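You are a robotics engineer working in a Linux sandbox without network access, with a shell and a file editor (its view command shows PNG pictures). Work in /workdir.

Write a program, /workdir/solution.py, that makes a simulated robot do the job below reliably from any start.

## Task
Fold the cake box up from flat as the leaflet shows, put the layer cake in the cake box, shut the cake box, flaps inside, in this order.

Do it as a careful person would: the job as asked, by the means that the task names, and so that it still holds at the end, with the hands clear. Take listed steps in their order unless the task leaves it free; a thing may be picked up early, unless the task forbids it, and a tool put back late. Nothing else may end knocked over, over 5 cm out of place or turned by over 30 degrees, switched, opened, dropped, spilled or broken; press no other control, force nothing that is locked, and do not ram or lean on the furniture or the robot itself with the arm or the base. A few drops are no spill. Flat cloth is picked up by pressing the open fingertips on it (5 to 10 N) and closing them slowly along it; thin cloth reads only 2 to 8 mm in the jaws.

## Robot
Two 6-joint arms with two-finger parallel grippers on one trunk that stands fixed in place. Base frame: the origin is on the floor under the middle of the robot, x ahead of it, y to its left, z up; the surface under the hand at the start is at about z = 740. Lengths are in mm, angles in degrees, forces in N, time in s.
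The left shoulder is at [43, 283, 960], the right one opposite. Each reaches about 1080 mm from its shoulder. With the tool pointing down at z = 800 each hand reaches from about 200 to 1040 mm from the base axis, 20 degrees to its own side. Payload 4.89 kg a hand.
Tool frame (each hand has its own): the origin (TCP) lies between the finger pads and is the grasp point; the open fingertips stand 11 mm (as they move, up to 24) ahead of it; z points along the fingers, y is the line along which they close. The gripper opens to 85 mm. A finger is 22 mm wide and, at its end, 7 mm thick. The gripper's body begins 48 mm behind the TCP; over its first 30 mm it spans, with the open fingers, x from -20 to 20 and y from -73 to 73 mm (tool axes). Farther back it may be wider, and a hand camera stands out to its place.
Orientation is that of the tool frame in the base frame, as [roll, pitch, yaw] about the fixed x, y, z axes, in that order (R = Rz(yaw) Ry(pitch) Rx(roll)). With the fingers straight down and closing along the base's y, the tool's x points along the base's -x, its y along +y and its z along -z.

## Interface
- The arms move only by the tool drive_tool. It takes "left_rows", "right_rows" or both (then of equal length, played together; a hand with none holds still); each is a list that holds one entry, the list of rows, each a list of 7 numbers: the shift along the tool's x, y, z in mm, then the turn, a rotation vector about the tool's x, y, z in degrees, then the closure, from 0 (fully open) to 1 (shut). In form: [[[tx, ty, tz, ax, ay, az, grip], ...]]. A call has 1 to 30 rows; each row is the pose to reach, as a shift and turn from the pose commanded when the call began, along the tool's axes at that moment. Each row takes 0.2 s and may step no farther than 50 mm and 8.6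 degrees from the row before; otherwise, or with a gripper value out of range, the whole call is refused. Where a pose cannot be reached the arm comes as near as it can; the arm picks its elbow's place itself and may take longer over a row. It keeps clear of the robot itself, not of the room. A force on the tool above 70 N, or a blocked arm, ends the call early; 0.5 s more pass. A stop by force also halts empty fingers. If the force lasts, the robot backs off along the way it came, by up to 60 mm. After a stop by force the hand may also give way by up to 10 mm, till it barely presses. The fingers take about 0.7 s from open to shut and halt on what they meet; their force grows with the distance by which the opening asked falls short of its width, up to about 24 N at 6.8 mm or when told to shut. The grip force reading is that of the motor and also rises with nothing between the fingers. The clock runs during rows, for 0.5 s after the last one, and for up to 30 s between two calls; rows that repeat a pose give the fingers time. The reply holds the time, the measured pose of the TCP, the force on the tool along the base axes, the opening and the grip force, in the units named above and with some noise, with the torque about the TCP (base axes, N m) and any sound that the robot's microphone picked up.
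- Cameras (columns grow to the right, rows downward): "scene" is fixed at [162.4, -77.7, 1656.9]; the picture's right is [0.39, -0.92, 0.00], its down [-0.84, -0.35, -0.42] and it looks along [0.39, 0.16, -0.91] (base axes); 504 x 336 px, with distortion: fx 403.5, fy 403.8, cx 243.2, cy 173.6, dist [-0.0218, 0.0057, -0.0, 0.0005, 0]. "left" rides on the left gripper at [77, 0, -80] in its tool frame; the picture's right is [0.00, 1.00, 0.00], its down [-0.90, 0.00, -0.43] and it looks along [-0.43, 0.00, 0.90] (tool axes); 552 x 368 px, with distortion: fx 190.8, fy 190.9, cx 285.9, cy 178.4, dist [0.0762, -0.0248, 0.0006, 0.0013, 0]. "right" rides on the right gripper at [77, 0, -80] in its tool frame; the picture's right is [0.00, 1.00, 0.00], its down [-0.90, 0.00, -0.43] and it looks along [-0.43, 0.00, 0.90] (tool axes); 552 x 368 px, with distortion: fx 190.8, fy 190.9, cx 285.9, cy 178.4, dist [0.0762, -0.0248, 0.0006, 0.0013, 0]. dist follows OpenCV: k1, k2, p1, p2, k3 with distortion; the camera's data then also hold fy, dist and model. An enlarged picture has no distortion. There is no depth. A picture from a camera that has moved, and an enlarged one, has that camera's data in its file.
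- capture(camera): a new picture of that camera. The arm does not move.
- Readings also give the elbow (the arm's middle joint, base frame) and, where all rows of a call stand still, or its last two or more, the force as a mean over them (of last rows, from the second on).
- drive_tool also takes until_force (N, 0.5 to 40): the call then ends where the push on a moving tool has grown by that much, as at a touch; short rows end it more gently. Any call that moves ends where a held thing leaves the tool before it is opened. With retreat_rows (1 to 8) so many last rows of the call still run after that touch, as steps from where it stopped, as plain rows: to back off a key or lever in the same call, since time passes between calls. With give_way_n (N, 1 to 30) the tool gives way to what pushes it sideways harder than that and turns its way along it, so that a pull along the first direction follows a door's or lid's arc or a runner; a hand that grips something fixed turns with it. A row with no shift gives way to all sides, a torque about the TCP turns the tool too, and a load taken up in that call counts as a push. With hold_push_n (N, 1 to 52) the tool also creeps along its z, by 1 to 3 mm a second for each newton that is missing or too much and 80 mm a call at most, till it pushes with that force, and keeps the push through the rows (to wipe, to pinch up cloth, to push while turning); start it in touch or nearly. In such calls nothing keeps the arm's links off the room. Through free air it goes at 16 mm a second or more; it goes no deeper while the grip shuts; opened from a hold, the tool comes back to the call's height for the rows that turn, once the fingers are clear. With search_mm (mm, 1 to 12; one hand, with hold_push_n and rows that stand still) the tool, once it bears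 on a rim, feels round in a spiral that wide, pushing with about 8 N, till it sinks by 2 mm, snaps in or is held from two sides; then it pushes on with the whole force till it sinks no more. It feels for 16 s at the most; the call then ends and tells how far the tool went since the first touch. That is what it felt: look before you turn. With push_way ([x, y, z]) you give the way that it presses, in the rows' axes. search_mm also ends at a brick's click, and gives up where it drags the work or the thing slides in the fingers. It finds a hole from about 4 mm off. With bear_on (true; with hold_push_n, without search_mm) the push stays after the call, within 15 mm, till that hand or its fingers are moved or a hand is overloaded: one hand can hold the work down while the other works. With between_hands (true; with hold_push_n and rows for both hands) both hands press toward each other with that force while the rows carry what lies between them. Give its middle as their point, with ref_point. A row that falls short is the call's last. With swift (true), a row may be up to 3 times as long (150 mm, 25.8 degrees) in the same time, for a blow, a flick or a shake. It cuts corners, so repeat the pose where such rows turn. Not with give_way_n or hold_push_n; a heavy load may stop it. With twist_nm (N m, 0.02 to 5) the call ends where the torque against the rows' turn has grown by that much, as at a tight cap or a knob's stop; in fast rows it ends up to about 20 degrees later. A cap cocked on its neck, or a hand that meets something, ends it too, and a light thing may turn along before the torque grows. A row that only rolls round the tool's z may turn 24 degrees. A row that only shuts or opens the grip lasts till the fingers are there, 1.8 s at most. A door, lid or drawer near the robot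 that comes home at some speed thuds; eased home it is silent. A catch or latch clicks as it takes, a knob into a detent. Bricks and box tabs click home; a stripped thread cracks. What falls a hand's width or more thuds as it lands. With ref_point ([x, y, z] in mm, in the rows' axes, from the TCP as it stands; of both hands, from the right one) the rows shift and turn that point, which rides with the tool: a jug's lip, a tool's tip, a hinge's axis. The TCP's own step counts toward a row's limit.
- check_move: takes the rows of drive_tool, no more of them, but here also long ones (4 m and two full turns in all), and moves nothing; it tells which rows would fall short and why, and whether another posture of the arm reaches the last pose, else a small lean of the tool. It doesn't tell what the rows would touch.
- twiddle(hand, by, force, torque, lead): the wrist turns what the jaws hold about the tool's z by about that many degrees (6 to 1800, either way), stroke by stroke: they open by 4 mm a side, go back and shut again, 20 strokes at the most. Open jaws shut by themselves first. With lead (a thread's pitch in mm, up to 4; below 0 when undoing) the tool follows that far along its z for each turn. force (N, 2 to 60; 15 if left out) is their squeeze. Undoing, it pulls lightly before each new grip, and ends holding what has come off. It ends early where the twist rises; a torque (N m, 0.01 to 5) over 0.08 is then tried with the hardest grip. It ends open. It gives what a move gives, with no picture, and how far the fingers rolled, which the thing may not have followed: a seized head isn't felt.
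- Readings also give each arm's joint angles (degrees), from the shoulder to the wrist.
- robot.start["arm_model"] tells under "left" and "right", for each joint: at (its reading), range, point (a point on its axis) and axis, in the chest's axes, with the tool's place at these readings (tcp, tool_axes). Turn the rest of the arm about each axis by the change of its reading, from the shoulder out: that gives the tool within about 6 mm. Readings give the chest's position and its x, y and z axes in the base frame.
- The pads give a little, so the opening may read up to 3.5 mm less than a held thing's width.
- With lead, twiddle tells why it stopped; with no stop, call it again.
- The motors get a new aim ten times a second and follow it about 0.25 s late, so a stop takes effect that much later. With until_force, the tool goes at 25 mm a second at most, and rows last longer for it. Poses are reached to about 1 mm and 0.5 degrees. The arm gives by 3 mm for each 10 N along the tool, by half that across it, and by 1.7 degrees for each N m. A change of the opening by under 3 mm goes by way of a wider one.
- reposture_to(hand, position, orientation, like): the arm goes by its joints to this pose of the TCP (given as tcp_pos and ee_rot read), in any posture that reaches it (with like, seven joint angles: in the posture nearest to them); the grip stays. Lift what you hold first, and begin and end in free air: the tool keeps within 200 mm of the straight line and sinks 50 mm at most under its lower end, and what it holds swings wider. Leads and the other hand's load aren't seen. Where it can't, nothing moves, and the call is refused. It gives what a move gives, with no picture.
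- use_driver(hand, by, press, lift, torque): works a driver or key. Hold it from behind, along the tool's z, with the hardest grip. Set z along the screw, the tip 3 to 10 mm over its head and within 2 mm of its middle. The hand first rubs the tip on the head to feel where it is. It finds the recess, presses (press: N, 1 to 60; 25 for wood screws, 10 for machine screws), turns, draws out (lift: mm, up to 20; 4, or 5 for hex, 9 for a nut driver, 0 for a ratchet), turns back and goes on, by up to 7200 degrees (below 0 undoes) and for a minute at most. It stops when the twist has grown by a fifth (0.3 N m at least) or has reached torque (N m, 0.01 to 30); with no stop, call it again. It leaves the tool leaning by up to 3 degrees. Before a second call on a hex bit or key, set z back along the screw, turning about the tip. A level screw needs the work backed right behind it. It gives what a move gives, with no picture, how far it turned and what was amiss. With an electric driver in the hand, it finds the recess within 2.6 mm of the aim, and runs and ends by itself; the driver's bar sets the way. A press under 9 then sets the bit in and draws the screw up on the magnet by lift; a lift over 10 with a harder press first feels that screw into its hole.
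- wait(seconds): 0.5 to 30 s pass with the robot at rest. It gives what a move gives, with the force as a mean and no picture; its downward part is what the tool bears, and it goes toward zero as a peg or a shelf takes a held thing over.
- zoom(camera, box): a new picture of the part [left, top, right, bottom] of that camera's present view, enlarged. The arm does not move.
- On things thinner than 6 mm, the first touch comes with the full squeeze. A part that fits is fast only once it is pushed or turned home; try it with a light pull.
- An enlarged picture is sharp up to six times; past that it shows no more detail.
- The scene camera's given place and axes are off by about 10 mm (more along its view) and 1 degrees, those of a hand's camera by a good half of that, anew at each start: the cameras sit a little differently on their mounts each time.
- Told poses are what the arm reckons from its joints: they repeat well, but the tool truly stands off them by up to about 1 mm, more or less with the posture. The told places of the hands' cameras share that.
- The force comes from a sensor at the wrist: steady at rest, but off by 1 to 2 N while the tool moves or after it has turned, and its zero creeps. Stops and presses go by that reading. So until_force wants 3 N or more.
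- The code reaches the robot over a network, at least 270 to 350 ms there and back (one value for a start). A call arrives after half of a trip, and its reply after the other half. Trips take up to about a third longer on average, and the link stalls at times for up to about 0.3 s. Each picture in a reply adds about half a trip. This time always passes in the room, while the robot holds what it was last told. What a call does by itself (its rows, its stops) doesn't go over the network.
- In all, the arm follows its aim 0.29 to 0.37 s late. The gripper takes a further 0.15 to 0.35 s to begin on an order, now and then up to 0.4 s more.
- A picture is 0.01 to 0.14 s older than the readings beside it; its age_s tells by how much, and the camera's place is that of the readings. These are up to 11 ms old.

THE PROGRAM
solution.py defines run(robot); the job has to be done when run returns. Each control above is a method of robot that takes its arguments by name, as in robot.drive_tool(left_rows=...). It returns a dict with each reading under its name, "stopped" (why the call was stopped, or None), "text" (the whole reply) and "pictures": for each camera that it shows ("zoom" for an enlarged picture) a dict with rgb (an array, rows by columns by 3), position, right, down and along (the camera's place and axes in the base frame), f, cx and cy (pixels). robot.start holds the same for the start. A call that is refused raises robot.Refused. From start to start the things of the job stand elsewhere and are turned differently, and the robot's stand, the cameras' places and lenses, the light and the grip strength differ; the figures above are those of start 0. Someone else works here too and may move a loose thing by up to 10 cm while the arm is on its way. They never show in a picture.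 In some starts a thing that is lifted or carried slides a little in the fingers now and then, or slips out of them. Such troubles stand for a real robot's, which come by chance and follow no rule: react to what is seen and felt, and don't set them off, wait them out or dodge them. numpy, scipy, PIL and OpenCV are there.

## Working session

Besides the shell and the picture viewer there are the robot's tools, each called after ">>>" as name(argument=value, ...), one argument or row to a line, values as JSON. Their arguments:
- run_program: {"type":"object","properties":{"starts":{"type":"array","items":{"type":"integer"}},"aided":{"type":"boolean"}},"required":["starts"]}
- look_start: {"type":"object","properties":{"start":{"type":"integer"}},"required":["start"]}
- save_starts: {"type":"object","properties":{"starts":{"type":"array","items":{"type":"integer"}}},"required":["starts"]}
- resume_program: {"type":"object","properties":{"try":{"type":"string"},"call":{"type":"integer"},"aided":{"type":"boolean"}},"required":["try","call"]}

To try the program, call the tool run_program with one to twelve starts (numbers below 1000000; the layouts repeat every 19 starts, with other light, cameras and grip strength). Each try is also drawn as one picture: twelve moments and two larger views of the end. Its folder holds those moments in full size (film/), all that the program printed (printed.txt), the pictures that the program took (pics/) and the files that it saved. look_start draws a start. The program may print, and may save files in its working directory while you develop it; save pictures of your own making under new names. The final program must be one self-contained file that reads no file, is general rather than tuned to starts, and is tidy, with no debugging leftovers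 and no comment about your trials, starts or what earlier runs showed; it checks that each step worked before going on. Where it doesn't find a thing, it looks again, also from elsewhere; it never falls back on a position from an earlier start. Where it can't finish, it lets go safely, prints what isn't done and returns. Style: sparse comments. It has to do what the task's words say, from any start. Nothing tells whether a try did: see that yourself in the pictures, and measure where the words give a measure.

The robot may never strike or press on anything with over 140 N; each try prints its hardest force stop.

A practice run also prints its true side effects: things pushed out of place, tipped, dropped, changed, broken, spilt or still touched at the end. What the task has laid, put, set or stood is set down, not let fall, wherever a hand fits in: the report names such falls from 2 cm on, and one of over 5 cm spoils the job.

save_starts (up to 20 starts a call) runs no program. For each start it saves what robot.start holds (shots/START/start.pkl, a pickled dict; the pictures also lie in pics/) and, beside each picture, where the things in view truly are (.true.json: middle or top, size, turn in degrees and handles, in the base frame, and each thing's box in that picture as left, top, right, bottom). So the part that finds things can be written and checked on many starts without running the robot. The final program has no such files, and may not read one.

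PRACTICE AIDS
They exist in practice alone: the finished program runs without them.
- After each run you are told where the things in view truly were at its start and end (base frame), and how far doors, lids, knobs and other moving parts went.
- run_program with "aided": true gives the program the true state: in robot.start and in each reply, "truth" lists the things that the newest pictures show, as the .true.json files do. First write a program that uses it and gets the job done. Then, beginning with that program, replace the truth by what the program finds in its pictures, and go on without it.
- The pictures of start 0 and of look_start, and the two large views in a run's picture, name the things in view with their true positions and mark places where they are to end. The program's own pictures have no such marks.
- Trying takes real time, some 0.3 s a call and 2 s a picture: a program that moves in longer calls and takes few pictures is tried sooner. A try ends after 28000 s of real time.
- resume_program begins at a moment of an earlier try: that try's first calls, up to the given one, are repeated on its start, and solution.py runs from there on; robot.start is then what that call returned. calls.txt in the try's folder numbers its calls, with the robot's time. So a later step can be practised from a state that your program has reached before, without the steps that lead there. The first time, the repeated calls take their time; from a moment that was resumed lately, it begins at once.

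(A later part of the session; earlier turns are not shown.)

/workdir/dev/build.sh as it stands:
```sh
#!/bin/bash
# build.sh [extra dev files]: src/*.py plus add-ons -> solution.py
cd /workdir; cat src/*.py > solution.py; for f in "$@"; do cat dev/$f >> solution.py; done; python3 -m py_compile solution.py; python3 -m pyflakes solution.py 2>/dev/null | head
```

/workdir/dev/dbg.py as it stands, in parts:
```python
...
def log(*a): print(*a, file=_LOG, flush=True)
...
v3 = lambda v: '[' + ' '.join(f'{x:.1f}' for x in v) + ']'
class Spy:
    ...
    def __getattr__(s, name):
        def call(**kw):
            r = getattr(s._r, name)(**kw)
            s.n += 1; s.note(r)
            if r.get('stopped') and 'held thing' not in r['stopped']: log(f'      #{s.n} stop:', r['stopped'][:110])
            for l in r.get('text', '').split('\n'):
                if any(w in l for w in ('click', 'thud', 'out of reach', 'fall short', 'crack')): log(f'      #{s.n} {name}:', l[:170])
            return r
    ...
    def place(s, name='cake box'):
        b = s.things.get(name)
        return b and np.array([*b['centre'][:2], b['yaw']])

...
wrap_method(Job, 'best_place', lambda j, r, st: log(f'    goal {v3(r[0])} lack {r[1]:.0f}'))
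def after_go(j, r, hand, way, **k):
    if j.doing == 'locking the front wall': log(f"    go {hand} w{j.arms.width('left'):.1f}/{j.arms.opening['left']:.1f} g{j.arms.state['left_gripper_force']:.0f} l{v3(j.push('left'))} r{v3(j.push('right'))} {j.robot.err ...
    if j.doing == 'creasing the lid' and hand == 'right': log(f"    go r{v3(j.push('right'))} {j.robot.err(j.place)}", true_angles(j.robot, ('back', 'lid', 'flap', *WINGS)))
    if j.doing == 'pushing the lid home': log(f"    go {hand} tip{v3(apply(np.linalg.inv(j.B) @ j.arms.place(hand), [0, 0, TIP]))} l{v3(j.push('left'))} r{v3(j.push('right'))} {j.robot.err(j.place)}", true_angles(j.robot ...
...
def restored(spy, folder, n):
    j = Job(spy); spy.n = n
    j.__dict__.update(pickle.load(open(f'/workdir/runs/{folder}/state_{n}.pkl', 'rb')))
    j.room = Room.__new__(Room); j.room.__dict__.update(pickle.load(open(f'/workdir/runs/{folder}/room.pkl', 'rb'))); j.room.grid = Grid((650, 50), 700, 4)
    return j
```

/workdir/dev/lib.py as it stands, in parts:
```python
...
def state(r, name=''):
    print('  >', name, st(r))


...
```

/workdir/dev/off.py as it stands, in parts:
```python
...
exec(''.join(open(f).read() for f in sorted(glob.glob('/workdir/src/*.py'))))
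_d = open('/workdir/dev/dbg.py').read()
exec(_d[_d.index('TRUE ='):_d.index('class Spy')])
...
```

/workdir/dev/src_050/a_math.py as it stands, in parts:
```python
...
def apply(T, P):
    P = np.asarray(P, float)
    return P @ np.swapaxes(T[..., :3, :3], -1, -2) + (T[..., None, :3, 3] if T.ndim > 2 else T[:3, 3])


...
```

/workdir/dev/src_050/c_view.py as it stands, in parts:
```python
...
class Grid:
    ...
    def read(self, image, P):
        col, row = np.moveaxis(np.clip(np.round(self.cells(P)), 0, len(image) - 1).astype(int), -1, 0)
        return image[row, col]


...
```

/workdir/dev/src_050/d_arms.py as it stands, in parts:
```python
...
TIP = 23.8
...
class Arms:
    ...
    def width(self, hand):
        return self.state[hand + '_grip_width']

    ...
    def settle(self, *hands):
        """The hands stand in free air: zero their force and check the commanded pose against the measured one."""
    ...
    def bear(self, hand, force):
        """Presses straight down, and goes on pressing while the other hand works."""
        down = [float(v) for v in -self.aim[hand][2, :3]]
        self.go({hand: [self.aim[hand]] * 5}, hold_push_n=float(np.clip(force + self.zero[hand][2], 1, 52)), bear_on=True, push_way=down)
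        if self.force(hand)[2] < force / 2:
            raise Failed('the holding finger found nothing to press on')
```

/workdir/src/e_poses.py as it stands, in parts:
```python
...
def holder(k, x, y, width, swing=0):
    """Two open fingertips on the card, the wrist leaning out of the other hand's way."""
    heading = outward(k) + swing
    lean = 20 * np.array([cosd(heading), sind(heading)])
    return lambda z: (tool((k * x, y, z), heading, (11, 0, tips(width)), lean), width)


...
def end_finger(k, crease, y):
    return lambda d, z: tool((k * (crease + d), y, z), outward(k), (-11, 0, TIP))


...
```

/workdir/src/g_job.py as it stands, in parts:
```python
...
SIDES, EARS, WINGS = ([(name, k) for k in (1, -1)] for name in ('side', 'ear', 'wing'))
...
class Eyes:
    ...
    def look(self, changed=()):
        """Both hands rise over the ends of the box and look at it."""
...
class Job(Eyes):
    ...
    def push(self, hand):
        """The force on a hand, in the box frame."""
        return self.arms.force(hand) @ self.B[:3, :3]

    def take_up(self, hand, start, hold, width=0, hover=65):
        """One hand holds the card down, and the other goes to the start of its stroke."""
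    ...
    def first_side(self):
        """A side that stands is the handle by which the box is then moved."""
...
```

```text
truly, at the start (base frame, mm): cake box middle [392.0, 143.0, 741.0], turned 102.0 degrees; layer cake middle [456.0, -172.0, 767.0], turned -87.0 degrees; cake box inside top [391.0, 143.0, 742.0], turned 102.0 degrees; box leaflet middle [732.0, 113.0, 873.0], turned -87.0 degrees; cake box right front ear middle [442.0, 268.0, 741.0], turned to -0.0 degrees (shut 90.0, open 0.0); cake box inner wall middle [507.0, 167.0, 741.0], turned to -0.0 degrees (shut 90.0, open 0.0); cake box wall top middle [484.0, 163.0, 741.0], turned to -0.0 degrees (shut 90.0, open 0.0); cake box front wall middle [462.0, 158.0, 741.0], turned to -0.0 degrees (shut 90.0, open 0.0); cake board middle [456.0, -172.0, 746.0], turned -91.0 degrees; cake box right side middle [369.0, 252.0, 741.0], turned to -0.0 degrees (shut 90.0, open 0.0); cake box left front ear middle [488.0, 49.0, 741.0], turned to -0.0 degrees (shut 90.0, open 0.0); cake box back wall middle [323.0, 128.0, 741.0], turned to -0.0 degrees (shut 90.0, open 0.0); cake box left side middle [416.0, 33.0, 741.0], turned to -0.0 degrees (shut 90.0, open 0.0)
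truly, at the end (base frame, mm): cake box inside top [455.0, 103.0, 742.0], turned 112.0 degrees; cake box lid middle [453.0, 103.0, 783.0], turned to 88.9 degrees (shut 90.0, open 0.0); cake box right lid wing middle [423.0, 186.0, 768.0], turned to 87.3 degrees (shut 90.0, open 0.0); cake box left lid wing middle [489.0, 22.0, 768.0], turned to 87.3 degrees (shut 90.0, open 0.0); cake box right side middle [422.0, 189.0, 762.0], turned to 88.9 degrees (shut 90.0, open 0.0); cake box left side middle [490.0, 19.0, 762.0], turned to 88.9 degrees (shut 90.0, open 0.0); cake box wall top middle [500.0, 121.0, 783.0], turned to 85.6 degrees (shut 90.0, open 0.0); cake box back wall middle [410.0, 86.0, 762.0], turned to 90.9 degrees (shut 90.0, open 0.0); cake box inner wall middle [498.0, 120.0, 763.0], turned to 93.3 degrees (shut 90.0, open 0.0); cake box front wall middle [502.0, 122.0, 762.0], turned to 89.3 degrees (shut 90.0, open 0.0); cake board middle [456.0, -172.0, 746.0], turned -91.0 degrees; box leaflet middle [732.0, 113.0, 873.0], turned -87.0 degrees
truly, parts that move: cake box right front ear turns from 90 (shut) to 0 (open) degrees: -0 at the start, -49.5 to 142.5 on the way, 89.5 at the end; cake box inner wall turns from 90 (shut) to 0 (open) degrees: -0 at the start, -0 to 149 on the way, 93.3 at the end; cake box wall top turns from 90 (shut) to 0 (open) degrees: -0 at the start, -0.3 to 87.7 on the way, 85.6 at the end; cake box front wall turns from 90 (shut) to 0 (open) degrees: -0 at the start, -0.2 to 90.6 on the way, 89.3 at the end; cake box right side turns from 90 (shut) to 0 (open) degrees: -0 at the start, -0 to 156.7 on the way, 88.9 at the end; cake box left front ear turns from 90 (shut) to 0 (open) degrees: -0 at the start, -50.1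 to 146.3 on the way, 89.5 at the end; cake box back wall turns from 90 (shut) to 0 (open) degrees: -0 at the start, -2.3 to 92.1 on the way, 90.9 at the end; cake box left side turns from 90 (shut) to 0 (open) degrees: -0 at the start, -0 to 156.9 on the way, 88.9 at the end
The box is folded up and shut, with the cake in it.

start 51: the program ran to its end; ended at 476 s after 272 calls; force stops 0; side effects: none; picture: runs/052_start51/film.png
truly, at the start (base frame, mm): cake box middle [779.0, 71.0, 741.0], turned -141.0 degrees; layer cake middle [625.0, -81.0, 767.0], turned -49.0 degrees; cake box inside top [780.0, 70.0, 742.0], turned -141.0 degrees; cake box inner wall middle [706.0, 162.0, 741.0], turned to -0.0 degrees (shut 90.0, open 0.0); cake box wall top middle [720.0, 144.0, 741.0], turned to -0.0 degrees (shut 90.0, open 0.0); cake box front wall middle [735.0, 126.0, 741.0], turned to -0.0 degrees (shut 90.0, open 0.0); cake box right front ear middle [646.0, 59.0, 741.0], turned to -0.0 degrees (shut 90.0, open 0.0); cake board middle [625.0, -81.0, 746.0], turned -53.0 degrees; cake box left front ear middle [819.0, 199.0, 741.0], turned to -0.0 degrees (shut 90.0, open 0.0); cake box right lid wing middle [788.0, -102.0, 741.0], turned to 0.0 degrees (shut 90.0, open 0.0); cake box right side middle [692.0, 1.0, 741.0], turned to -0.0 degrees (shut 90.0, open 0.0); cake box left side middle [866.0, 142.0, 741.0], turned to -0.0 degrees (shut 90.0, open 0.0); cake box back wall middle [824.0, 16.0, 741.0], turned to 0.0 degrees (shut 90.0, open 0.0); cake box lid middle [866.0, -36.0, 741.0], turned to 0.0 degrees (shut 90.0, open 0.0); cake box lid flap middle [906.0, -85.0, 741.0], turned to 0.0 degrees (shut 90.0, open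 0.0)
truly, at the end (base frame, mm): cake box middle [770.0, 151.0, 741.0], turned 76.0 degrees; layer cake middle [625.0, -81.0, 767.0], turned -49.0 degrees; cake box inside top [769.0, 152.0, 742.0], turned 76.0 degrees; cake box right side middle [792.0, 240.0, 762.0], turned to 89.5 degrees (shut 90.0, open 0.0); cake box left side middle [748.0, 63.0, 762.0], turned to 88.9 degrees (shut 90.0, open 0.0); cake box wall top middle [816.0, 140.0, 783.0], turned to 85.4 degrees (shut 90.0, open 0.0); cake box inner wall middle [813.0, 141.0, 763.0], turned to 93.6 degrees (shut 90.0, open 0.0); cake box front wall middle [818.0, 139.0, 762.0], turned to 89.3 degrees (shut 90.0, open 0.0); cake box back wall middle [701.0, 168.0, 741.0], turned to -0.2 degrees (shut 90.0, open 0.0); cake box left lid wing middle [609.0, 85.0, 741.0], turned to 0.5 degrees (shut 90.0, open 0.0); cake box right lid wing middle [658.0, 285.0, 741.0], turned to -1.5 degrees (shut 90.0, open 0.0); cake box lid middle [636.0, 185.0, 741.0], turned to 0.2 degrees (shut 90.0, open 0.0); cake board middle [625.0, -81.0, 746.0], turned -53.0 degrees; cake box lid flap middle [575.0, 200.0, 741.0], turned to 0.0 degrees (shut 90.0, open 0.0); box leaflet middle [1043.0, -116.0, 873.0], turned -136.0 degrees
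truly, parts that move: cake box inner wall turns from 90 (shut) to 0 (open) degrees: -0 at the start, -0 to 148.6 on the way, 93.6 at the end; cake box wall top turns from 90 (shut) to 0 (open) degrees: -0 at the start, -0 to 87.6 on the way, 85.4 at the end; cake box front wall turns from 90 (shut) to 0 (open) degrees: -0 at the start, -0.2 to 90.6 on the way, 89.3 at the end; cake box right front ear turns from 90 (shut) to 0 (open) degrees: -0 at the start, -43.4 to 145.1 on the way, 89.6 at the end; cake box left front ear turns from 90 (shut) to 0 (open) degrees: -0 at the start, -38.3 to 144.3 on the way, 89.5 at the end; cake box right lid wing turns from 90 (shut) to 0 (open) degrees: 0 at the start, -2.5 to 0 on the way, -1.5 at the end; cake box right side turns from 90 (shut) to 0 (open) degrees: -0 at the start, -0 to 155.2 on the way, 89.5 at the end; cake box left side turns from 90 (shut) to 0 (open) degrees: -0 at the start, -0 to 154 on the way, 88.9 at the end
creasing the lid's wings: the finger did not catch the card's edge
creasing the lid's wings: the finger did not catch the card's edge
creasing the lid's wings: the finger did not catch the card's edge
creasing the lid's wings: the finger did not catch the card's edge
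Not done: creasing the lid's wings and what comes after it (it did not work in five attempts).

start 52: the program ran to its end; ended at 539 s after 301 calls; force stops 0; side effects: none; picture: runs/052_start52/film.png
truly, at the start (base frame, mm): cake box middle [496.0, 174.0, 741.0], turned 7.0 degrees; layer cake middle [481.0, -179.0, 767.0], turned -3.0 degrees; cake box inside top [496.0, 175.0, 742.0], turned 7.0 degrees; cake box right lid wing middle [581.0, 325.0, 741.0], turned to 0.0 degrees (shut 90.0, open 0.0); box leaflet middle [765.0, 216.0, 873.0], turned -98.0 degrees; cake box lid middle [480.0, 310.0, 741.0], turned to 0.0 degrees (shut 90.0, open 0.0); cake box lid flap middle [472.0, 373.0, 741.0], turned to 0.0 degrees (shut 90.0, open 0.0); cake box back wall middle [488.0, 244.0, 741.0], turned to 0.0 degrees (shut 90.0, open 0.0); cake box right side middle [607.0, 187.0, 741.0], turned to -0.0 degrees (shut 90.0, open 0.0); cake board middle [481.0, -179.0, 746.0], turned -7.0 degrees; cake box left lid wing middle [377.0, 301.0, 741.0], turned to 0.0 degrees (shut 90.0, open 0.0); cake box right front ear middle [616.0, 114.0, 741.0], turned to -0.0 degrees (shut 90.0, open 0.0); cake box front wall middle [505.0, 104.0, 741.0], turned to -0.0 degrees (shut 90.0, open 0.0); cake box left side middle [385.0, 160.0, 741.0], turned to -0.0 degrees (shut 90.0, open 0.0); cake box wall top middle [508.0, 80.0, 741.0], turned to -0.0 degrees (shut 90.0, open 0.0); cake box inner wall middle [510.0, 58.0, 741.0], turned to -0.0 degrees (shut 90.0, open 0.0)
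truly, at the end (base frame, mm): cake box inside top [453.0, 80.0, 742.0], turned 93.0 degrees; cake box lid middle [446.0, 80.0, 785.0], turned to 94.0 degrees (shut 90.0, open 0.0); cake box right lid wing middle [445.0, 168.0, 770.0], turned to 87.2 degrees (shut 90.0, open 0.0); cake box left lid wing middle [453.0, -8.0, 770.0], turned to 87.2 degrees (shut 90.0, open 0.0); cake box right side middle [450.0, 172.0, 762.0], turned to 89.0 degrees (shut 90.0, open 0.0); cake box left side middle [459.0, -11.0, 762.0], turned to 89.0 degrees (shut 90.0, open 0.0); cake box wall top middle [502.0, 83.0, 783.0], turned to 87.2 degrees (shut 90.0, open 0.0); cake box back wall middle [402.0, 78.0, 762.0], turned to 83.0 degrees (shut 90.0, open 0.0); cake box inner wall middle [499.0, 83.0, 763.0], turned to 91.8 degrees (shut 90.0, open 0.0); cake box front wall middle [504.0, 83.0, 762.0], turned to 89.3 degrees (shut 90.0, open 0.0); cake board middle [481.0, -179.0, 746.0], turned -7.0 degrees; box leaflet middle [765.0, 216.0, 873.0], turned -98.0 degrees
truly, parts that move: cake box right lid wing turns from 90 (shut) to 0 (open) degrees: 0 at the start, 0 to 96.9 on the way, 87.2 at the end; cake box lid turns from 90 (shut) to 0 (open) degrees: 0 at the start, 0 to 125.8 on the way, 94 at the end; cake box lid flap turns from 90 (shut) to 0 (open) degrees: 0 at the start, -2.9 to 141.8 on the way, 84.3 at the end; cake box back wall turns from 90 (shut) to 0 (open) degrees: 0 at the start, -0.7 to 90.3 on the way, 83 at the end; cake box right side turns from 90 (shut) to 0 (open) degrees: -0 at the start, -0 to 156 on the way, 89 at the end; cake box left lid wing turns from 90 (shut) to 0 (open) degrees: 0 at the start, 0 to 100.7 on the way, 87.2 at the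 end; cake box right front ear turns from 90 (shut) to 0 (open) degrees: -0 at the start, -46.9 to 142.4 on the way, 89.5 at the end; cake box front wall turns from 90 (shut) to 0 (open) degrees: -0 at the start, -0.2 to 91.8 on the way, 89.3 at the end
The box is folded up and shut, with the cake in it.

start 54: the program ran to its end; ended at 486 s after 286 calls; force stops 2, the hardest at 70 N; side effects: none; picture: runs/052_start54/film.png
truly, at the start (base frame, mm): cake box middle [429.0, 234.0, 741.0], turned -116.0 degrees; layer cake middle [580.0, -223.0, 767.0], turned 87.0 degrees; cake box inside top [430.0, 234.0, 742.0], turned -116.0 degrees; cake board middle [580.0, -223.0, 746.0], turned 83.0 degrees; cake box left side middle [478.0, 336.0, 741.0], turned to -0.0 degrees (shut 90.0, open 0.0); cake box left lid wing middle [600.0, 266.0, 741.0], turned to 0.0 degrees (shut 90.0, open 0.0); cake box right lid wing middle [511.0, 81.0, 741.0], turned to 0.0 degrees (shut 90.0, open 0.0); box leaflet middle [759.0, 113.0, 873.0], turned -90.0 degrees; cake box left front ear middle [411.0, 367.0, 741.0], turned to -0.0 degrees (shut 90.0, open 0.0); cake box lid flap middle [610.0, 148.0, 741.0], turned to 0.0 degrees (shut 90.0, open 0.0); cake box back wall middle [493.0, 204.0, 741.0], turned to 0.0 degrees (shut 90.0, open 0.0); cake box lid middle [553.0, 175.0, 741.0], turned to 0.0 degrees (shut 90.0, open 0.0); cake box front wall middle [365.0, 265.0, 741.0], turned to -0.0 degrees (shut 90.0, open 0.0); cake box wall top middle [344.0, 275.0, 741.0], turned to -0.0 degrees (shut 90.0, open 0.0); cake box inner wall middle [324.0, 285.0, 741.0], turned to -0.0 degrees (shut 90.0, open 0.0); cake box right side middle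 [381.0, 133.0, 741.0], turned to -0.0 degrees (shut 90.0, open 0.0)
truly, at the end (base frame, mm): cake box inside top [490.0, 85.0, 742.0], turned 114.0 degrees; cake box lid middle [483.0, 82.0, 786.0], turned to 92.9 degrees (shut 90.0, open 0.0); cake box right lid wing middle [450.0, 164.0, 771.0], turned to 87.2 degrees (shut 90.0, open 0.0); cake box left lid wing middle [522.0, 3.0, 771.0], turned to 87.2 degrees (shut 90.0, open 0.0); cake box right side middle [454.0, 169.0, 762.0], turned to 89.0 degrees (shut 90.0, open 0.0); cake box left side middle [528.0, 2.0, 762.0], turned to 89.0 degrees (shut 90.0, open 0.0); cake box wall top middle [534.0, 105.0, 783.0], turned to 88.1 degrees (shut 90.0, open 0.0); cake box back wall middle [443.0, 64.0, 762.0], turned to 82.7 degrees (shut 90.0, open 0.0); cake box inner wall middle [532.0, 104.0, 762.0], turned to 90.9 degrees (shut 90.0, open 0.0); cake box front wall middle [536.0, 106.0, 762.0], turned to 89.3 degrees (shut 90.0, open 0.0); box leaflet middle [759.0, 113.0, 873.0], turned -90.0 degrees; cake board middle [580.0, -223.0, 746.0], turned 83.0 degrees
truly, parts that move: cake box left side turns from 90 (shut) to 0 (open) degrees: -0 at the start, -0 to 156.2 on the way, 89 at the end; cake box left lid wing turns from 90 (shut) to 0 (open) degrees: 0 at the start, 0 to 101.5 on the way, 87.2 at the end; cake box right lid wing turns from 90 (shut) to 0 (open) degrees: 0 at the start, 0 to 98.6 on the way, 87.2 at the end; cake box left front ear turns from 90 (shut) to 0 (open) degrees: -0 at the start, -46.9 to 144.5 on the way, 89.5 at the end; cake box lid flap turns from 90 (shut) to 0 (open) degrees: 0 at the start, 0 to 141.3 on the way, 85 at the end; cake box back wall turns from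 90 (shut) to 0 (open) degrees: 0 at the start, -0.5 to 91 on the way, 82.7 at the end; cake box lid turns from 90 (shut) to 0 (open) degrees: 0 at the start, 0 to 121.2 on the way, 92.9 at the end; cake box front wall turns from 90 (shut) to 0 (open) degrees: -0 at the start, -0.1 to 90.7 on the way, 89.3 at the end
creasing the lid's wings: stopped in row 4 (left hand): the force on the tool passed its limit at 70 N (the readings are from after the stop); the commanded pose is now the measured one
creasing the lid's flap: stopped in row 3 (right hand): the force on the tool passed its limit at 70 N (the readings are from after the stop); the commanded pose is now the measured one
The box is folded up and shut, with the cake in it.

start 55: the program ran to its end; ended at 556 s after 314 calls; force stops 0; side effects: none; picture: runs/052_start55/film.png
truly, at the start (base frame, mm): cake box middle [468.0, 142.0, 741.0], turned 78.0 degrees; layer cake middle [568.0, -209.0, 767.0], turned 155.0 degrees; cake box inside top [467.0, 143.0, 742.0], turned 78.0 degrees; cake board middle [568.0, -209.0, 746.0], turned 151.0 degrees; cake box right front ear middle [564.0, 236.0, 741.0], turned to -0.0 degrees (shut 90.0, open 0.0); box leaflet middle [726.0, 146.0, 873.0], turned -88.0 degrees; cake box right side middle [492.0, 252.0, 741.0], turned to -0.0 degrees (shut 90.0, open 0.0); cake box left front ear middle [517.0, 17.0, 741.0], turned to -0.0 degrees (shut 90.0, open 0.0); cake box left side middle [444.0, 33.0, 741.0], turned to -0.0 degrees (shut 90.0, open 0.0); cake box wall top middle [560.0, 122.0, 741.0], turned to -0.0 degrees (shut 90.0, open 0.0); cake box front wall middle [537.0, 127.0, 741.0], turned to -0.0 degrees (shut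 90.0, open 0.0); cake box inner wall middle [582.0, 117.0, 741.0], turned to -0.0 degrees (shut 90.0, open 0.0); cake box right lid wing middle [353.0, 273.0, 741.0], turned to 0.0 degrees (shut 90.0, open 0.0); cake box back wall middle [399.0, 158.0, 741.0], turned to 0.0 degrees (shut 90.0, open 0.0); cake box left lid wing middle [309.0, 72.0, 741.0], turned to 0.0 degrees (shut 90.0, open 0.0); cake box lid middle [333.0, 172.0, 741.0], turned to 0.0 degrees (shut 90.0, open 0.0)
truly, at the end (base frame, mm): cake box inside top [435.0, 79.0, 742.0], turned 111.0 degrees; cake box lid middle [432.0, 78.0, 782.0], turned to 92.3 degrees (shut 90.0, open 0.0); cake box right lid wing middle [402.0, 161.0, 767.0], turned to 87.4 degrees (shut 90.0, open 0.0); cake box left lid wing middle [466.0, -3.0, 767.0], turned to 87.4 degrees (shut 90.0, open 0.0); cake box right side middle [403.0, 165.0, 762.0], turned to 89.4 degrees (shut 90.0, open 0.0); cake box left side middle [469.0, -5.0, 762.0], turned to 89.4 degrees (shut 90.0, open 0.0); cake box wall top middle [480.0, 97.0, 783.0], turned to 92.8 degrees (shut 90.0, open 0.0); cake box back wall middle [389.0, 62.0, 762.0], turned to 88.5 degrees (shut 90.0, open 0.0); cake box inner wall middle [478.0, 96.0, 762.0], turned to 86.3 degrees (shut 90.0, open 0.0); cake box front wall middle [482.0, 98.0, 762.0], turned to 89.3 degrees (shut 90.0, open 0.0); cake board middle [568.0, -209.0, 746.0], turned 151.0 degrees; box leaflet middle [726.0, 146.0, 873.0], turned -88.0 degrees
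truly, parts that move: cake box right front ear turns from 90 (shut) to 0 (open) degrees: -0 at the start, -48.3 to 143.9 on the way, 89.6 at the end; cake box right side turns from 90 (shut) to 0 (open) degrees: -0 at the start, -0 to 156.4 on the way, 89.4 at the end; cake box left front ear turns from 90 (shut) to 0 (open) degrees: -0 at the start, -49.7 to 142.7 on the way, 89.6 at the end; cake box left side turns from 90 (shut) to 0 (open) degrees: -0 at the start, -0 to 156.8 on the way, 89.4 at the end; cake box wall top turns from 90 (shut) to 0 (open) degrees: -0 at the start, -0.2 to 94.8 on the way, 92.8 at the end; cake box front wall turns from 90 (shut) to 0 (open) degrees: -0 at the start, -0.2 to 92.1 on the way, 89.3 at the end; cake box inner wall turns from 90 (shut) to 0 (open) degrees: -0 at the start, -0 to 148.2 on the way, 86.3 at the end; cake box right lid wing turns from 90 (shut) to 0 (open) degrees: 0 at the start, 0 to 96.2 on the way, 87.4 at the end
locking the front wall: the inner wall jammed on the ears
The box is folded up and shut, with the cake in it.
```

```bash
cd /workdir; echo == 47; cut -c1-170 runs/052_start47/log.txt | head -40; echo == 51; sed -n '/click/,$p' runs/052_start51/log.txt | grep -v "  go " | cut -c1-170 | head -30
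```

```text
== 47
survey #9 t13 [369.9 83.9 347.8] err[0.9 0.1 -0.2] sh1.00 cake [384.8 -263.6 126.5] err[0.2 0.9 0.5]
    goal [396.6 0.5 116.0] lack -1
fold_side [-1, 'left', 0, 0] #10
    glance lr err[0.4 0.1 -0.2] d0.5 sh0.99 n412
    catch off -0.1 d -4.1 z 3.3 f[-8.6 0.3 -0.2]
  look #27 t47 [371.0 84.3 347.7] err[0.9 0.4 -0.3] sh1.00 s-=80/79 e-=-15/-16 s+=-0/0
    goal [388.0 33.8 124.0] lack -1
slide [] #27
    glance l err[0.6 -0.1 -0.3] d0.6 sh1.00 n203
  look #39 t81 [389.0 33.4 123.9] err[-0.5 0.4 -0.1] sh0.95 s-=82/79 e-=-18/-16 s+=1/0
fold_side [1, 'left'] #39
    glance lr err[-0.2 -0.1 -0.1] d0.5 sh0.99 n364
    catch FAILED #57 the finger did not catch the card's edge share 0.99 err[-0.2 -0.1 -0.1] was err[-0.5 0.4 -0.1] s-=79 e-=-16
PRINT folding up the sides: the finger did not catch the card's edge
  look #62 t117 [389.6 32.9 124.0] err[-0.4 -0.4 -0.0] sh0.95 s-=81/79 e-=-18/-16 s+=1/0
fold_side [1, 'left'] #62
    glance lr err[-0.1 -0.6 -0.1] d0.4 sh0.98 n369
    catch FAILED #80 the finger did not catch the card's edge share 0.98 err[-0.1 -0.6 -0.1] was err[-0.4 -0.4 -0.0] s-=79 e-=-16
PRINT folding up the sides: the finger did not catch the card's edge
  look #85 t153 [390.2 32.4 123.9] err[-0.6 0.2 -0.1] sh0.96 s-=79/79 e-=-18/-16 s+=1/0
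fold_side [1, 'left'] #85
    glance lr err[-0.3 -0.3 -0.1] d0.6 sh0.99 n367
    catch FAILED #103 the finger did not catch the card's edge share 0.99 err[-0.3 -0.3 -0.1] was err[-0.6 0.2 -0.1] s-=79 e-=-16
PRINT folding up the sides: the finger did not catch the card's edge
  look #108 t189 [390.8 32.4 124.0] err[-0.9 -0.3 -0.0] sh0.93 s-=81/79 e-=-17/-16 s+=1/0
fold_side [1, 'left'] #108
    glance lr err[-0.6 -0.6 -0.0] d0.4 sh0.99 n368
    catch FAILED #126 the finger did not catch the card's edge share 0.99 err[-0.1 0.3 -0.0] was err[-0.4 0.5 -0.0] s-=79 e-=-16
PRINT folding up the sides: the finger did not catch the card's edge
  look #131 t224 [391.4 32.1 124.0] err[-1.0 0.1 -0.0] sh0.95 s-=79/79 e-=-17/-16 s+=1/0
fold_side [1, 'left'] #131
    glance lr err[-0.7 -0.1 -0.0] d0.3 sh0.99 n371
    catch FAILED #149 the finger did not catch the card's edge share 0.99 err[0.1 -0.6 -0.0] was err[-0.1 -0.4 -0.0] s-=79 e-=-16
PRINT folding up the sides: the finger did not catch the card's edge
  look #154 t260 [392.0 32.0 124.1] err[0.0 -0.0 0.1] sh0.95 s-=79/79 e-=-18/-16 s+=1/0
PRINT Not done: folding up the sides and what comes after it (it did not work in five attempts).
end #156 t265 s-=79 e-=-16
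== 51
      #142 drive_tool: heard: click, click
  look #147 t265 [707.1 134.3 86.0] err[0.2 1.0 0.0] sh0.96 s-=93/89 e-=90/90 s+=89/89 e+=90/90 ridge=92/86 inner=87/93 front=88/89
    goal [767.3 148.7 76.0] lack 6
slide [] #147
    glance l err[1.7 -0.1 0.1] d1.8 sh0.87 n196
  look #158 t289 [768.3 151.7 76.0] err[0.5 0.9 0.0] sh0.96 ridge=92/86 inner=87/93
crease_wing [1] #158
    glance lr err[0.4 1.8 -0.1] d0.9 sh1.00 n372
    catch off -0.4 d -3.8 z 2.2 f[8.9 -0.1 0.6]
  look #178 t320 [768.4 151.6 75.8] err[0.4 0.7 -0.2] sh0.96 ridge=92/86 inner=87/93 w+=8/-1
crease_wing [1] #178
    glance lr err[0.5 2.1 0.1] d1.4 sh0.96 n369
    catch FAILED #196 the finger did not catch the card's edge share 0.96 err[-0.4 1.9 0.1] was err[-0.5 0.5 -0.2] s+=90 s-=89 e+=90 e-=90 front=89 ridge=86 inner=93 w+=-
PRINT creasing the lid's wings: the finger did not catch the card's edge
  look #201 t358 [768.8 151.7 75.9] err[-0.3 0.1 -0.1] sh0.97 ridge=92/86 inner=87/93 w+=4/-1
crease_wing [1] #201
    glance lr err[-0.4 1.4 -0.0] d1.3 sh1.00 n374
    catch FAILED #219 the finger did not catch the card's edge share 1.00 err[-0.4 1.4 -0.0] was err[-0.3 0.1 -0.1] s+=90 s-=89 e+=90 e-=90 front=89 ridge=86 inner=93 w+=
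PRINT creasing the lid's wings: the finger did not catch the card's edge
  look #224 t397 [768.8 151.7 75.9] err[-0.3 0.1 -0.1] sh0.98 ridge=92/86 inner=87/93 w+=4/-1
crease_wing [1] #224
    glance lr err[0.1 1.3 -0.1] d1.3 sh1.00 n368
    catch FAILED #242 the finger did not catch the card's edge share 1.00 err[-0.2 2.3 -0.1] was err[-0.5 1.1 -0.1] s+=90 s-=89 e+=90 e-=90 front=89 ridge=86 inner=94 w+=
PRINT creasing the lid's wings: the finger did not catch the card's edge
  look #247 t436 [769.2 151.9 75.9] err[-0.3 0.8 -0.1] sh0.96 ridge=92/86 inner=87/94 w+=2/-2
crease_wing [1] #247
    glance lr err[-0.2 1.9 -0.0] d1.1 sh1.00 n374
    catch FAILED #265 the finger did not catch the card's edge share 1.00 err[-0.2 1.9 -0.0] was err[-0.3 0.8 -0.1] s+=90 s-=89 e+=90 e-=90 front=89 ridge=85 inner=94 w+=
PRINT creasing the lid's wings: the finger did not catch the card's edge
  look #270 t471 [769.3 151.7 76.0] err[0.5 0.8 -0.0] sh0.97 ridge=92/85 inner=87/94 w+=2/-2
```

```bash
cd /workdir; for s in 40 54; do echo == $s; sed -n '/click/,/^put_cake/p' runs/052_start$s/log.txt | grep -v "  go " | cut -c1-150 | head -32; done
```

```text
== 40
      #139 drive_tool: heard: click, click
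  look #145 t259 [477.5 95.7 114.1] err[1.2 1.1 0.1] sh0.98 s+=92/89 e+=90/90 s-=93/89 e-=90/90 ridge=92/87 inner=87/92 front=88/89
crease_wing [1] #145
    glance lr err[1.3 0.8 -0.0] d0.3 sh1.00 n452
      #156 stop: stopped in row 3 (left hand): the force on the tool passed its limit at 70 N (the readings are from after the 
    catch FAILED #156 stopped in row 3 (left hand): the force on the tool passed its limit at 70 N (the readings are from after the stop); the command
PRINT creasing the lid's wings: stopped in row 3 (left hand): the force on the tool passed its limit at 70 N (the readings are from after the stop); t
  look #160 t281 [478.8 96.0 114.1] err[1.0 -0.2 0.1] sh0.97 w+=2/0
crease_wing [1] #160
    glance lr err[1.3 0.2 0.0] d0.5 sh1.00 n440
    catch off -0.5 d -2.2 z 0.2 f[9.3 -0.2 3.1]
  look #175 t304 [478.7 95.9 114.1] err[0.9 -0.1 0.1] sh0.98 w+=46/44
crease_wing [-1] #175
    glance lr err[1.2 0.3 0.2] d0.5 sh0.98 n438
    catch off 1.0 d -2.2 z -0.6 f[-10.1 1.6 2.0]
  look #190 t329 [478.8 96.3 114.2] err[0.3 0.1 0.2] sh0.98 w+=47/44 w-=49/44
crease_flap [] #190
    glance lr err[0.2 0.3 0.2] d0.3 sh0.98 n324
    catch off 0.9 d -3.4 z -0.2 f[-0.7 11.9 5.7]
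  look #206 t357 [480.4 98.9 114.9] err[0.6 -0.7 -0.1] sh0.99 w+=47/44 w-=49/44 flap=73/72
    cake in False err[-0.4 -1.2 -0.6] [-251.6 130.1 0.0]
put_cake [] #206
== 54
      #139 drive_tool: heard: click, click
  look #146 t248 [485.9 84.2 111.9] err[-0.3 1.3 -0.1] sh0.97 s+=91/89 e+=90/90 s-=93/89 e-=90/90 ridge=92/88 inner=87/90 front=88/89
crease_wing [1] #146
    glance lr err[-0.2 0.1 -0.1] d1.2 sh0.92 n405
      #157 stop: stopped in row 4 (left hand): the force on the tool passed its limit at 70 N (the readings are from after the 
    catch FAILED #157 stopped in row 4 (left hand): the force on the tool passed its limit at 70 N (the readings are from after the stop); the command
PRINT creasing the lid's wings: stopped in row 4 (left hand): the force on the tool passed its limit at 70 N (the readings are from after the stop); t
  look #161 t268 [486.8 84.2 111.9] err[0.3 0.1 -0.1] sh0.98 w+=1/0
crease_wing [1] #161
    glance lr err[0.6 -0.8 -0.1] d0.9 sh0.91 n403
    catch off 0.2 d -2.2 z -0.5 f[7.4 0.9 3.9]
  look #176 t291 [487.0 83.9 111.9] err[-0.1 0.0 -0.1] sh0.98 w+=47/44
crease_wing [-1] #176
    glance lr err[-0.3 0.3 0.1] d0.3 sh0.97 n416
    catch off 0.7 d -2.2 z -0.8 f[-7.4 0.7 3.3]
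  look #191 t313 [486.7 84.1 112.1] err[0.2 0.3 0.1] sh0.97 w+=47/44 w-=48/44
crease_flap [] #191
    glance lr err[-0.5 -0.5 -0.0] d1.0 sh0.95 n307
      #199 stop: stopped in row 3 (right hand): the force on the tool passed its limit at 70 N (the readings are from after the
    catch FAILED #199 stopped in row 3 (right hand): the force on the tool passed its limit at 70 N (the readings are from after the stop); the comman
PRINT creasing the lid's flap: stopped in row 3 (right hand): the force on the tool passed its limit at 70 N (the readings are from after the stop); t
  look #203 t332 [487.2 84.5 112.0] err[0.4 -0.3 0.0] sh0.95 w+=46/44 w-=48/44 flap=3/0
crease_flap [] #203
    glance lr err[-0.4 -0.9 0.0] d1.0 sh0.97 n306
    catch off 0.6 d -3.0 z 0.2 f[-2.9 12.1 5.5]
  look #219 t360 [488.2 86.1 112.7] err[-0.0 -0.2 -0.3] sh0.98 w+=47/44 w-=48/44 flap=74/74
    cake in False err[0.7 1.1 -0.2] [-319.4 35.4 0.0]
put_cake [] #219
```

```bash
cd /workdir; sed -n 146,157p runs/052_start40/calls.txt | tr '\n' ';'; echo; sed -n 147,158p runs/052_start54/calls.txt | tr '\n' ';'; echo; sed -n 191,200p runs/052_start54/calls.txt | tr '\n' ';'; echo;  sed -n 10,24p runs/052_start47/calls.txt | tr '\n' ';'; echo; for d in runs/050_* runs/052_*; do echo -n "$d: "; grep "catch off" $d/log.txt | awk '{printf "%s ", $7}'; echo; done
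```

```text
146 260.1 s check_move;147 263.0 s drive_tool;148 263.3 s capture;149 263.8 s capture;150 265.4 s drive_tool;151 267.4 s drive_tool;152 268.8 s drive_tool;153 270.4 s drive_tool;154 272.0 s drive_tool;155 274.4 s drive_tool;156 275.8 s drive_tool;157 277.6 s drive_tool;
147 249.5 s check_move;148 252.2 s drive_tool;149 252.5 s capture;150 253.0 s capture;151 254.6 s drive_tool;152 256.5 s drive_tool;153 257.8 s drive_tool;154 259.3 s drive_tool;155 260.9 s drive_tool;156 262.4 s drive_tool;157 263.8 s drive_tool;158 265.4 s drive_tool;
191 313.9 s capture;192 314.6 s check_move;193 318.9 s drive_tool;194 319.3 s capture;195 319.8 s capture;196 321.3 s drive_tool;197 323.3 s drive_tool;198 324.6 s drive_tool;199 325.9 s drive_tool;200 327.4 s drive_tool;
10 17.2 s check_move;11 17.7 s check_move;12 22.2 s drive_tool;13 22.5 s capture;14 23.0 s capture;15 24.6 s drive_tool;16 27.2 s drive_tool;17 28.6 s drive_tool;18 30.2 s drive_tool;19 32.2 s drive_tool;20 33.8 s drive_tool;21 35.4 s drive_tool;22 39.6 s drive_tool;23 41.4 s drive_tool;24 42.8 s drive_tool;
runs/050_start1: -0.5 -0.2 -0.5 1.6 0.2 -0.5 -0.3 -1.4 
runs/050_start13: -0.2 0.3 -0.0 1.0 1.5 -1.2 -0.7 
runs/050_start18: -0.8 -0.4 -0.5 0.7 -0.7 0.1 0.6 -0.9 
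runs/050_start4: -0.9 -0.7 -0.7 0.9 -0.9 -0.2 -0.5 -0.3 
runs/050_start5: -1.6 -1.9 0.0 0.9 -0.5 -1.7 -1.9 -1.3 
runs/050_start6: -0.5 -0.5 -0.8 0.5 -0.6 -0.4 -0.1 -0.3 
runs/050_start7: -1.4 -0.6 -1.1 0.1 -1.2 -0.6 0.1 -1.0 
runs/050_start8: -0.3 0.4 -0.1 1.5 0.2 0.5 -0.5 -0.7 
runs/052_start38: -0.7 -0.4 -0.4 1.4 -0.9 -0.4 -0.1 -0.3 
runs/052_start40: -1.7 -1.0 -0.3 1.9 0.2 -0.6 -0.2 0.2 
runs/052_start41: -0.7 -0.6 -0.4 0.3 -0.9 0.4 -0.6 -0.0 
runs/052_start47: 3.3 
runs/052_start48: -0.8 -0.2 -0.8 -0.9 -0.2 -0.5 -0.0 -0.0 
runs/052_start49: -0.2 -0.2 -0.0 1.5 -0.6 -0.3 -0.4 -0.3 
runs/052_start50: -1.6 -0.3 -0.8 1.2 -0.8 -0.2 -0.2 0.0 
runs/052_start51: -0.1 0.3 0.6 1.7 2.2 
runs/052_start52: -1.5 -0.8 -1.7 0.5 -0.4 -0.7 -0.2 -0.2 
runs/052_start54: -0.5 -0.8 -0.9 1.1 -0.5 -0.8 0.2 -0.8 
runs/052_start55: -0.4 -0.6 -0.8 0.8 0.1 -0.4 -0.2 -0.5 
```

```bash
cd /workdir; python3 - <<'EOF'
p='dev/dbg.py'; s=open(p).read()
s=s.replace("def after_go(j, r, hand, way, **k):\n","""def tipat(j, hand, T): return apply(np.linalg.inv(j.B) @ T, [0, 0, TIP])
VERBOSE = []
def after_go(j, r, hand, way, **k):
    if VERBOSE: log(f"      #{j.robot.n} go {hand} aim{v3(tipat(j, hand, j.arms.aim[hand]))} at{v3(tipat(j, hand, j.arms.place(hand)))} f{v3(j.push(hand))} zero{v3(j.arms.zero[hand])} w{j.arms.width(hand):.1f} g{j.arms.state[hand + '_gripper_force']:.0f}")
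""")
s=s.replace("log(f'      #{s.n} stop:', r['stopped'][:110])","log(f'      #{s.n} stop:', r['stopped'][:110] + (' || ' + r['text'].replace('\\n', ' ')[:700] if 'limit' in r['stopped'] else ''))")
open(p,'w').write(s)
EOF
cat > dev/r.py <<'EOF'
def resume(spy):
    j = restored(spy, '052_start47', 9)
    VERBOSE.append(1)
    j.first_side()
    j.look(SIDES)
EOF
dev/build.sh dbg.py r.py
```

```text
(no output)
```

>>> resume_program(
  try="052_start47",
  call=7,
)

```text
start 47: the program ran to its end; ended at 30 s after 10 calls; force stops 1, the hardest at 70 N; side effects: cake box is still touched; picture: runs/053_start47/film.png
truly, at the start (base frame, mm): cake box middle [369.0, 84.0, 741.0], turned -12.0 degrees; layer cake middle [384.0, -264.0, 767.0], turned -54.0 degrees; cake box inside top [369.0, 85.0, 742.0], turned -12.0 degrees; box leaflet middle [659.0, 187.0, 873.0], turned -92.0 degrees; cake box right lid wing middle [499.0, 199.0, 741.0], turned to 0.0 degrees (shut 90.0, open 0.0); cake board middle [384.0, -264.0, 746.0], turned -58.0 degrees; cake box lid flap middle [411.0, 280.0, 741.0], turned to 0.0 degrees (shut 90.0, open 0.0); cake box lid middle [398.0, 218.0, 741.0], turned to 0.0 degrees (shut 90.0, open 0.0); cake box back wall middle [384.0, 153.0, 741.0], turned to 0.0 degrees (shut 90.0, open 0.0); cake box right side middle [478.0, 60.0, 741.0], turned to -0.0 degrees (shut 90.0, open 0.0); cake box left lid wing middle [298.0, 243.0, 741.0], turned to 0.0 degrees (shut 90.0, open 0.0); cake box right front ear middle [462.0, -13.0, 741.0], turned to -0.0 degrees (shut 90.0, open 0.0); cake box front wall middle [354.0, 15.0, 741.0], turned to -0.0 degrees (shut 90.0, open 0.0); cake box left side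 middle [259.0, 108.0, 741.0], turned to -0.0 degrees (shut 90.0, open 0.0); cake box wall top middle [349.0, -8.0, 741.0], turned to -0.0 degrees (shut 90.0, open 0.0); cake box inner wall middle [344.0, -31.0, 741.0], turned to -0.0 degrees (shut 90.0, open 0.0)
truly, at the end (base frame, mm): cake box middle [369.0, 84.0, 741.0], turned -12.0 degrees; layer cake middle [384.0, -264.0, 767.0], turned -54.0 degrees; cake box inside top [369.0, 85.0, 742.0], turned -12.0 degrees; cake box left side middle [259.0, 108.0, 741.0], turned to 0.0 degrees (shut 90.0, open 0.0); cake box right side middle [478.0, 60.0, 741.0], turned to 0.1 degrees (shut 90.0, open 0.0); cake box left front ear middle [244.0, 35.0, 741.0], turned to 0.2 degrees (shut 90.0, open 0.0); cake box back wall middle [384.0, 153.0, 741.0], turned to 0.0 degrees (shut 90.0, open 0.0); cake box front wall middle [354.0, 15.0, 741.0], turned to 0.0 degrees (shut 90.0, open 0.0); cake box right front ear middle [462.0, -13.0, 741.0], turned to 0.0 degrees (shut 90.0, open 0.0); cake box wall top middle [349.0, -8.0, 741.0], turned to -0.0 degrees (shut 90.0, open 0.0); cake box inner wall middle [344.0, -31.0, 741.0], turned to -0.0 degrees (shut 90.0, open 0.0); cake box left lid wing middle [298.0, 243.0, 741.0], turned to -0.0 degrees (shut 90.0, open 0.0); cake box lid middle [398.0, 218.0, 741.0], turned to -0.0 degrees (shut 90.0, open 0.0); cake box right lid wing middle [499.0, 199.0, 741.0], turned to -0.0 degrees (shut 90.0, open 0.0); cake box lid flap middle [412.0, 280.0, 741.0], turned to -0.0 degrees (shut 90.0, open 0.0); box leaflet middle [659.0, 187.0, 873.0], turned -92.0 degrees
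truly, parts that move: cake box right lid wing turns from 90 (shut) to 0 (open) degrees: 0 at the start, 0 to 0 on the way, -0 at the end; cake box lid flap turns from 90 (shut) to 0 (open) degrees: 0 at the start, 0 to 0 on the way, -0 at the end; cake box lid turns from 90 (shut) to 0 (open) degrees: 0 at the start, 0 to 0 on the way, -0 at the end; cake box back wall turns from 90 (shut) to 0 (open) degrees: 0 at the start, 0 to 0.1 on the way, 0 at the end; cake box right side turns from 90 (shut) to 0 (open) degrees: -0 at the start, -0 to 0.1 on the way, 0.1 at the end; cake box left lid wing turns from 90 (shut) to 0 (open) degrees: 0 at the start, 0 to 0 on the way, -0 at the end; cake box right front ear turns from 90 (shut) to 0 (open) degrees: -0 at the start, -0 to -0 on the way, 0 at the end; cake box front wall turns from 90 (shut) to 0 (open) degrees: -0 at the start, -0 to -0 on the way, 0 at the end
self.arms.go({hand: self.placed(way)}, **options)
           ~~~~~~~~~~~~^^^^^^^^^^^^^^^^^^^^^^^^^^^^^^^^^^^^^
  File "solution.py", line 527, in go
    raise Failed(why) if why else OutOfReach('a pose was out of reach')
<run_path>.Failed: stopped in row 3 (left hand): the force on the tool passed its limit at 70 N (the readings are from after the stop); the commanded pose is now the measured one
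```

```bash
cd /workdir; cut -c1-170 runs/053_start47/log.txt
```

```text
    goal [396.6 0.5 116.0] lack -1
fold_side [-1, 'left', 0, 0] #10
    glance lr  d0.8 sh0.98 n406
      #15 go right aim[43.3 -0.0 5.0] at[44.3 -0.3 5.1] f[-0.4 0.5 0.0] zero[-0.1 0.0 0.1] w55.9 g0
      #17 go left aim[-149.0 0.0 8.0] at[-149.9 2.0 6.7] f[-0.7 -1.0 0.9] zero[0.6 1.3 0.2] w0.0 g20
      #18 go left aim[-149.0 0.0 -0.7] at[-148.4 0.2 0.2] f[-0.1 0.1 2.4] zero[-0.3 0.5 1.1] w0.0 g20
      #19 stop: stopped in row 3 (left hand): the force on the tool passed its limit at 70 N (the readings are from after the  || time_s: 29.8 left_tcp_pos: [228.0, 114.6
    catch FAILED #19 stopped in row 3 (left hand): the force on the tool passed its limit at 70 N (the readings are from after the stop); the commanded pose is now the me
Traceback (most recent call last):
  File "solution.py", line 1410, in run
    (resume if 'resume' in globals() else _run)(spy)
    ~~~~~~~~~~~~~~~~~~~~~~~~~~~~~~~~~~~~~~~~~~~^^^^^
  File "solution.py", line 1426, in resume
    j.first_side()
    ~~~~~~~~~~~~^^
  File "solution.py", line 982, in first_side
    return self.fold_side(k, hand, y, swing)
           ~~~~~~~~~~~~~~^^^^^^^^^^^^^^^^^^^
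  File "solution.py", line 1361, in method
    r = plain(self, *a, **k)
  File "solution.py", line 971, in fold_side
    self.stroke(hand, finger, 42, 7, 160, 60, self.angle(('side', k)))
    ~~~~~~~~~~~^^^^^^^^^^^^^^^^^^^^^^^^^^^^^^^^^^^^^^^^^^^^^^^^^^^^^^^
  File "solution.py", line 955, in stroke
    off, d, z = self.catch(hand, finger, reach, force) if now < 12 else (0, reach - 3, 1)
                ~~~~~~~~~~^^^^^^^^^^^^^^^^^^^^^^^^^^^^
  File "solution.py", line 1361, in method
    r = plain(self, *a, **k)
  File "solution.py", line 945, in catch
    self.go(hand, [finger(d, z)] * 3, step=4)
    ~~~~~~~^^^^^^^^^^^^^^^^^^^^^^^^^^^^^^^^^^
  File "solution.py", line 1361, in method
    r = plain(self, *a, **k)
  File "solution.py", line 911, in go
    return self.arms.go({hand: self.placed(way)}, **options)
           ~~~~~~~~~~~~^^^^^^^^^^^^^^^^^^^^^^^^^^^^^^^^^^^^^
  File "solution.py", line 527, in go
    raise Failed(why) if why else OutOfReach('a pose was out of reach')
<run_path>.Failed: stopped in row 3 (left hand): the force on the tool passed its limit at 70 N (the readings are from after the stop); the commanded pose is now the meas

end #19 t30 
```

```bash
cd /workdir; grep "#19 stop" runs/053_start47/log.txt | cut -c120-900; ls runs/053_start47/film | tr '\n' ' '
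```

```text
er the  || time_s: 29.8 left_tcp_pos: [228.0, 114.6, 764.1] left_ee_rot: [179.9, 0.0, 167.8] left_force: [-0.6, 0.6, 1.1] left_ft_torque: [-0.06, -0.11, -0.03] left_grip_width: 0.0 left_gripper_force: 20.1 left_joint angles: [38.6, 12.2, 0.0, 148.1, 160.4, 90.1, 26.4] left_elbow: [126.1, 358.1, 1374.9] right_tcp_pos: [421.8, 73.0, 764.5] right_ee_rot: [179.8, 19.7, -12.5] right_force: [-1.8, 0.3, 6.1] right_ft_torque: [0.09, -0.01, -0.02] right_grip_width: 54.8 right_gripper_force: 0.4 right_joint angles: [35.3, 38.1, 0.0, 97.1, 121.6, 75.7, -134.0] right_elbow: [269.9, -263.0, 1294.0] left joints allow a turn about the tool's z of: [200.0, -140.0] chest position: [0.2, -0.2, 959.9] chest axes: [[1.0, 
m after the stop); the commanded pose is now the measured one share 0.98  was  
00_0s.png 01_0s.png 02_9s.png 03_9s.png 04_15s.png 05_15s.png 06_20s.png 07_20s.png 08_27s.png 09_27s.png 10_30s.png 11_30s.png 
```

```bash
cd /workdir; cat > dev/r.py <<'EOF'
def resume(spy):
    j = restored(spy, '052_start47', 9)
    finger, hold = end_finger(-1, 91, 0), holder(1, 55, 0, 56, 0)
    j.take_up('left', finger(47, 8), hold)
    _log = log
    def go(way, **k):
        try:
            j.go('left', way, **k)
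            f = j.push('left'); at = tipat(j, 'left', j.arms.place('left'))
            return f'({-at[0] - 102:.1f},{at[2]:.1f}|{-f[0]:.0f},{f[2]:.1f})'
        except Failed as e:
            at = tipat(j, 'left', j.arms.place('left'))
            j.go('left', [finger(50, 8)]); j.arms.settle('left'); j.arms.bear('right', 25)
            return f'STOP({-at[0] - 102:.1f},{at[2]:.1f})'
    for z in (-.7, -.7, -1.5, -1.5, -.2):
        out = []
        for i in range(4):
            go([finger(56, 8)])
            out += [go([finger(56, z)] * 3), go([finger(48.8, z)] * 3, step=4)]
        log('free', z, *out)
    for step in (4, 1.5):
        for z in (-.7, -1.5, -.2):
            out = []
            for i in range(4):
                go([finger(47, 8)])
                out += [go([finger(47, z)] * 3), go([finger(39.8, z)] * 3, step=step)]
                go([finger(47, z + .5)])
            log('edge', step, z, *out)
EOF
dev/build.sh dbg.py r.py
```

```text
(no output)
```

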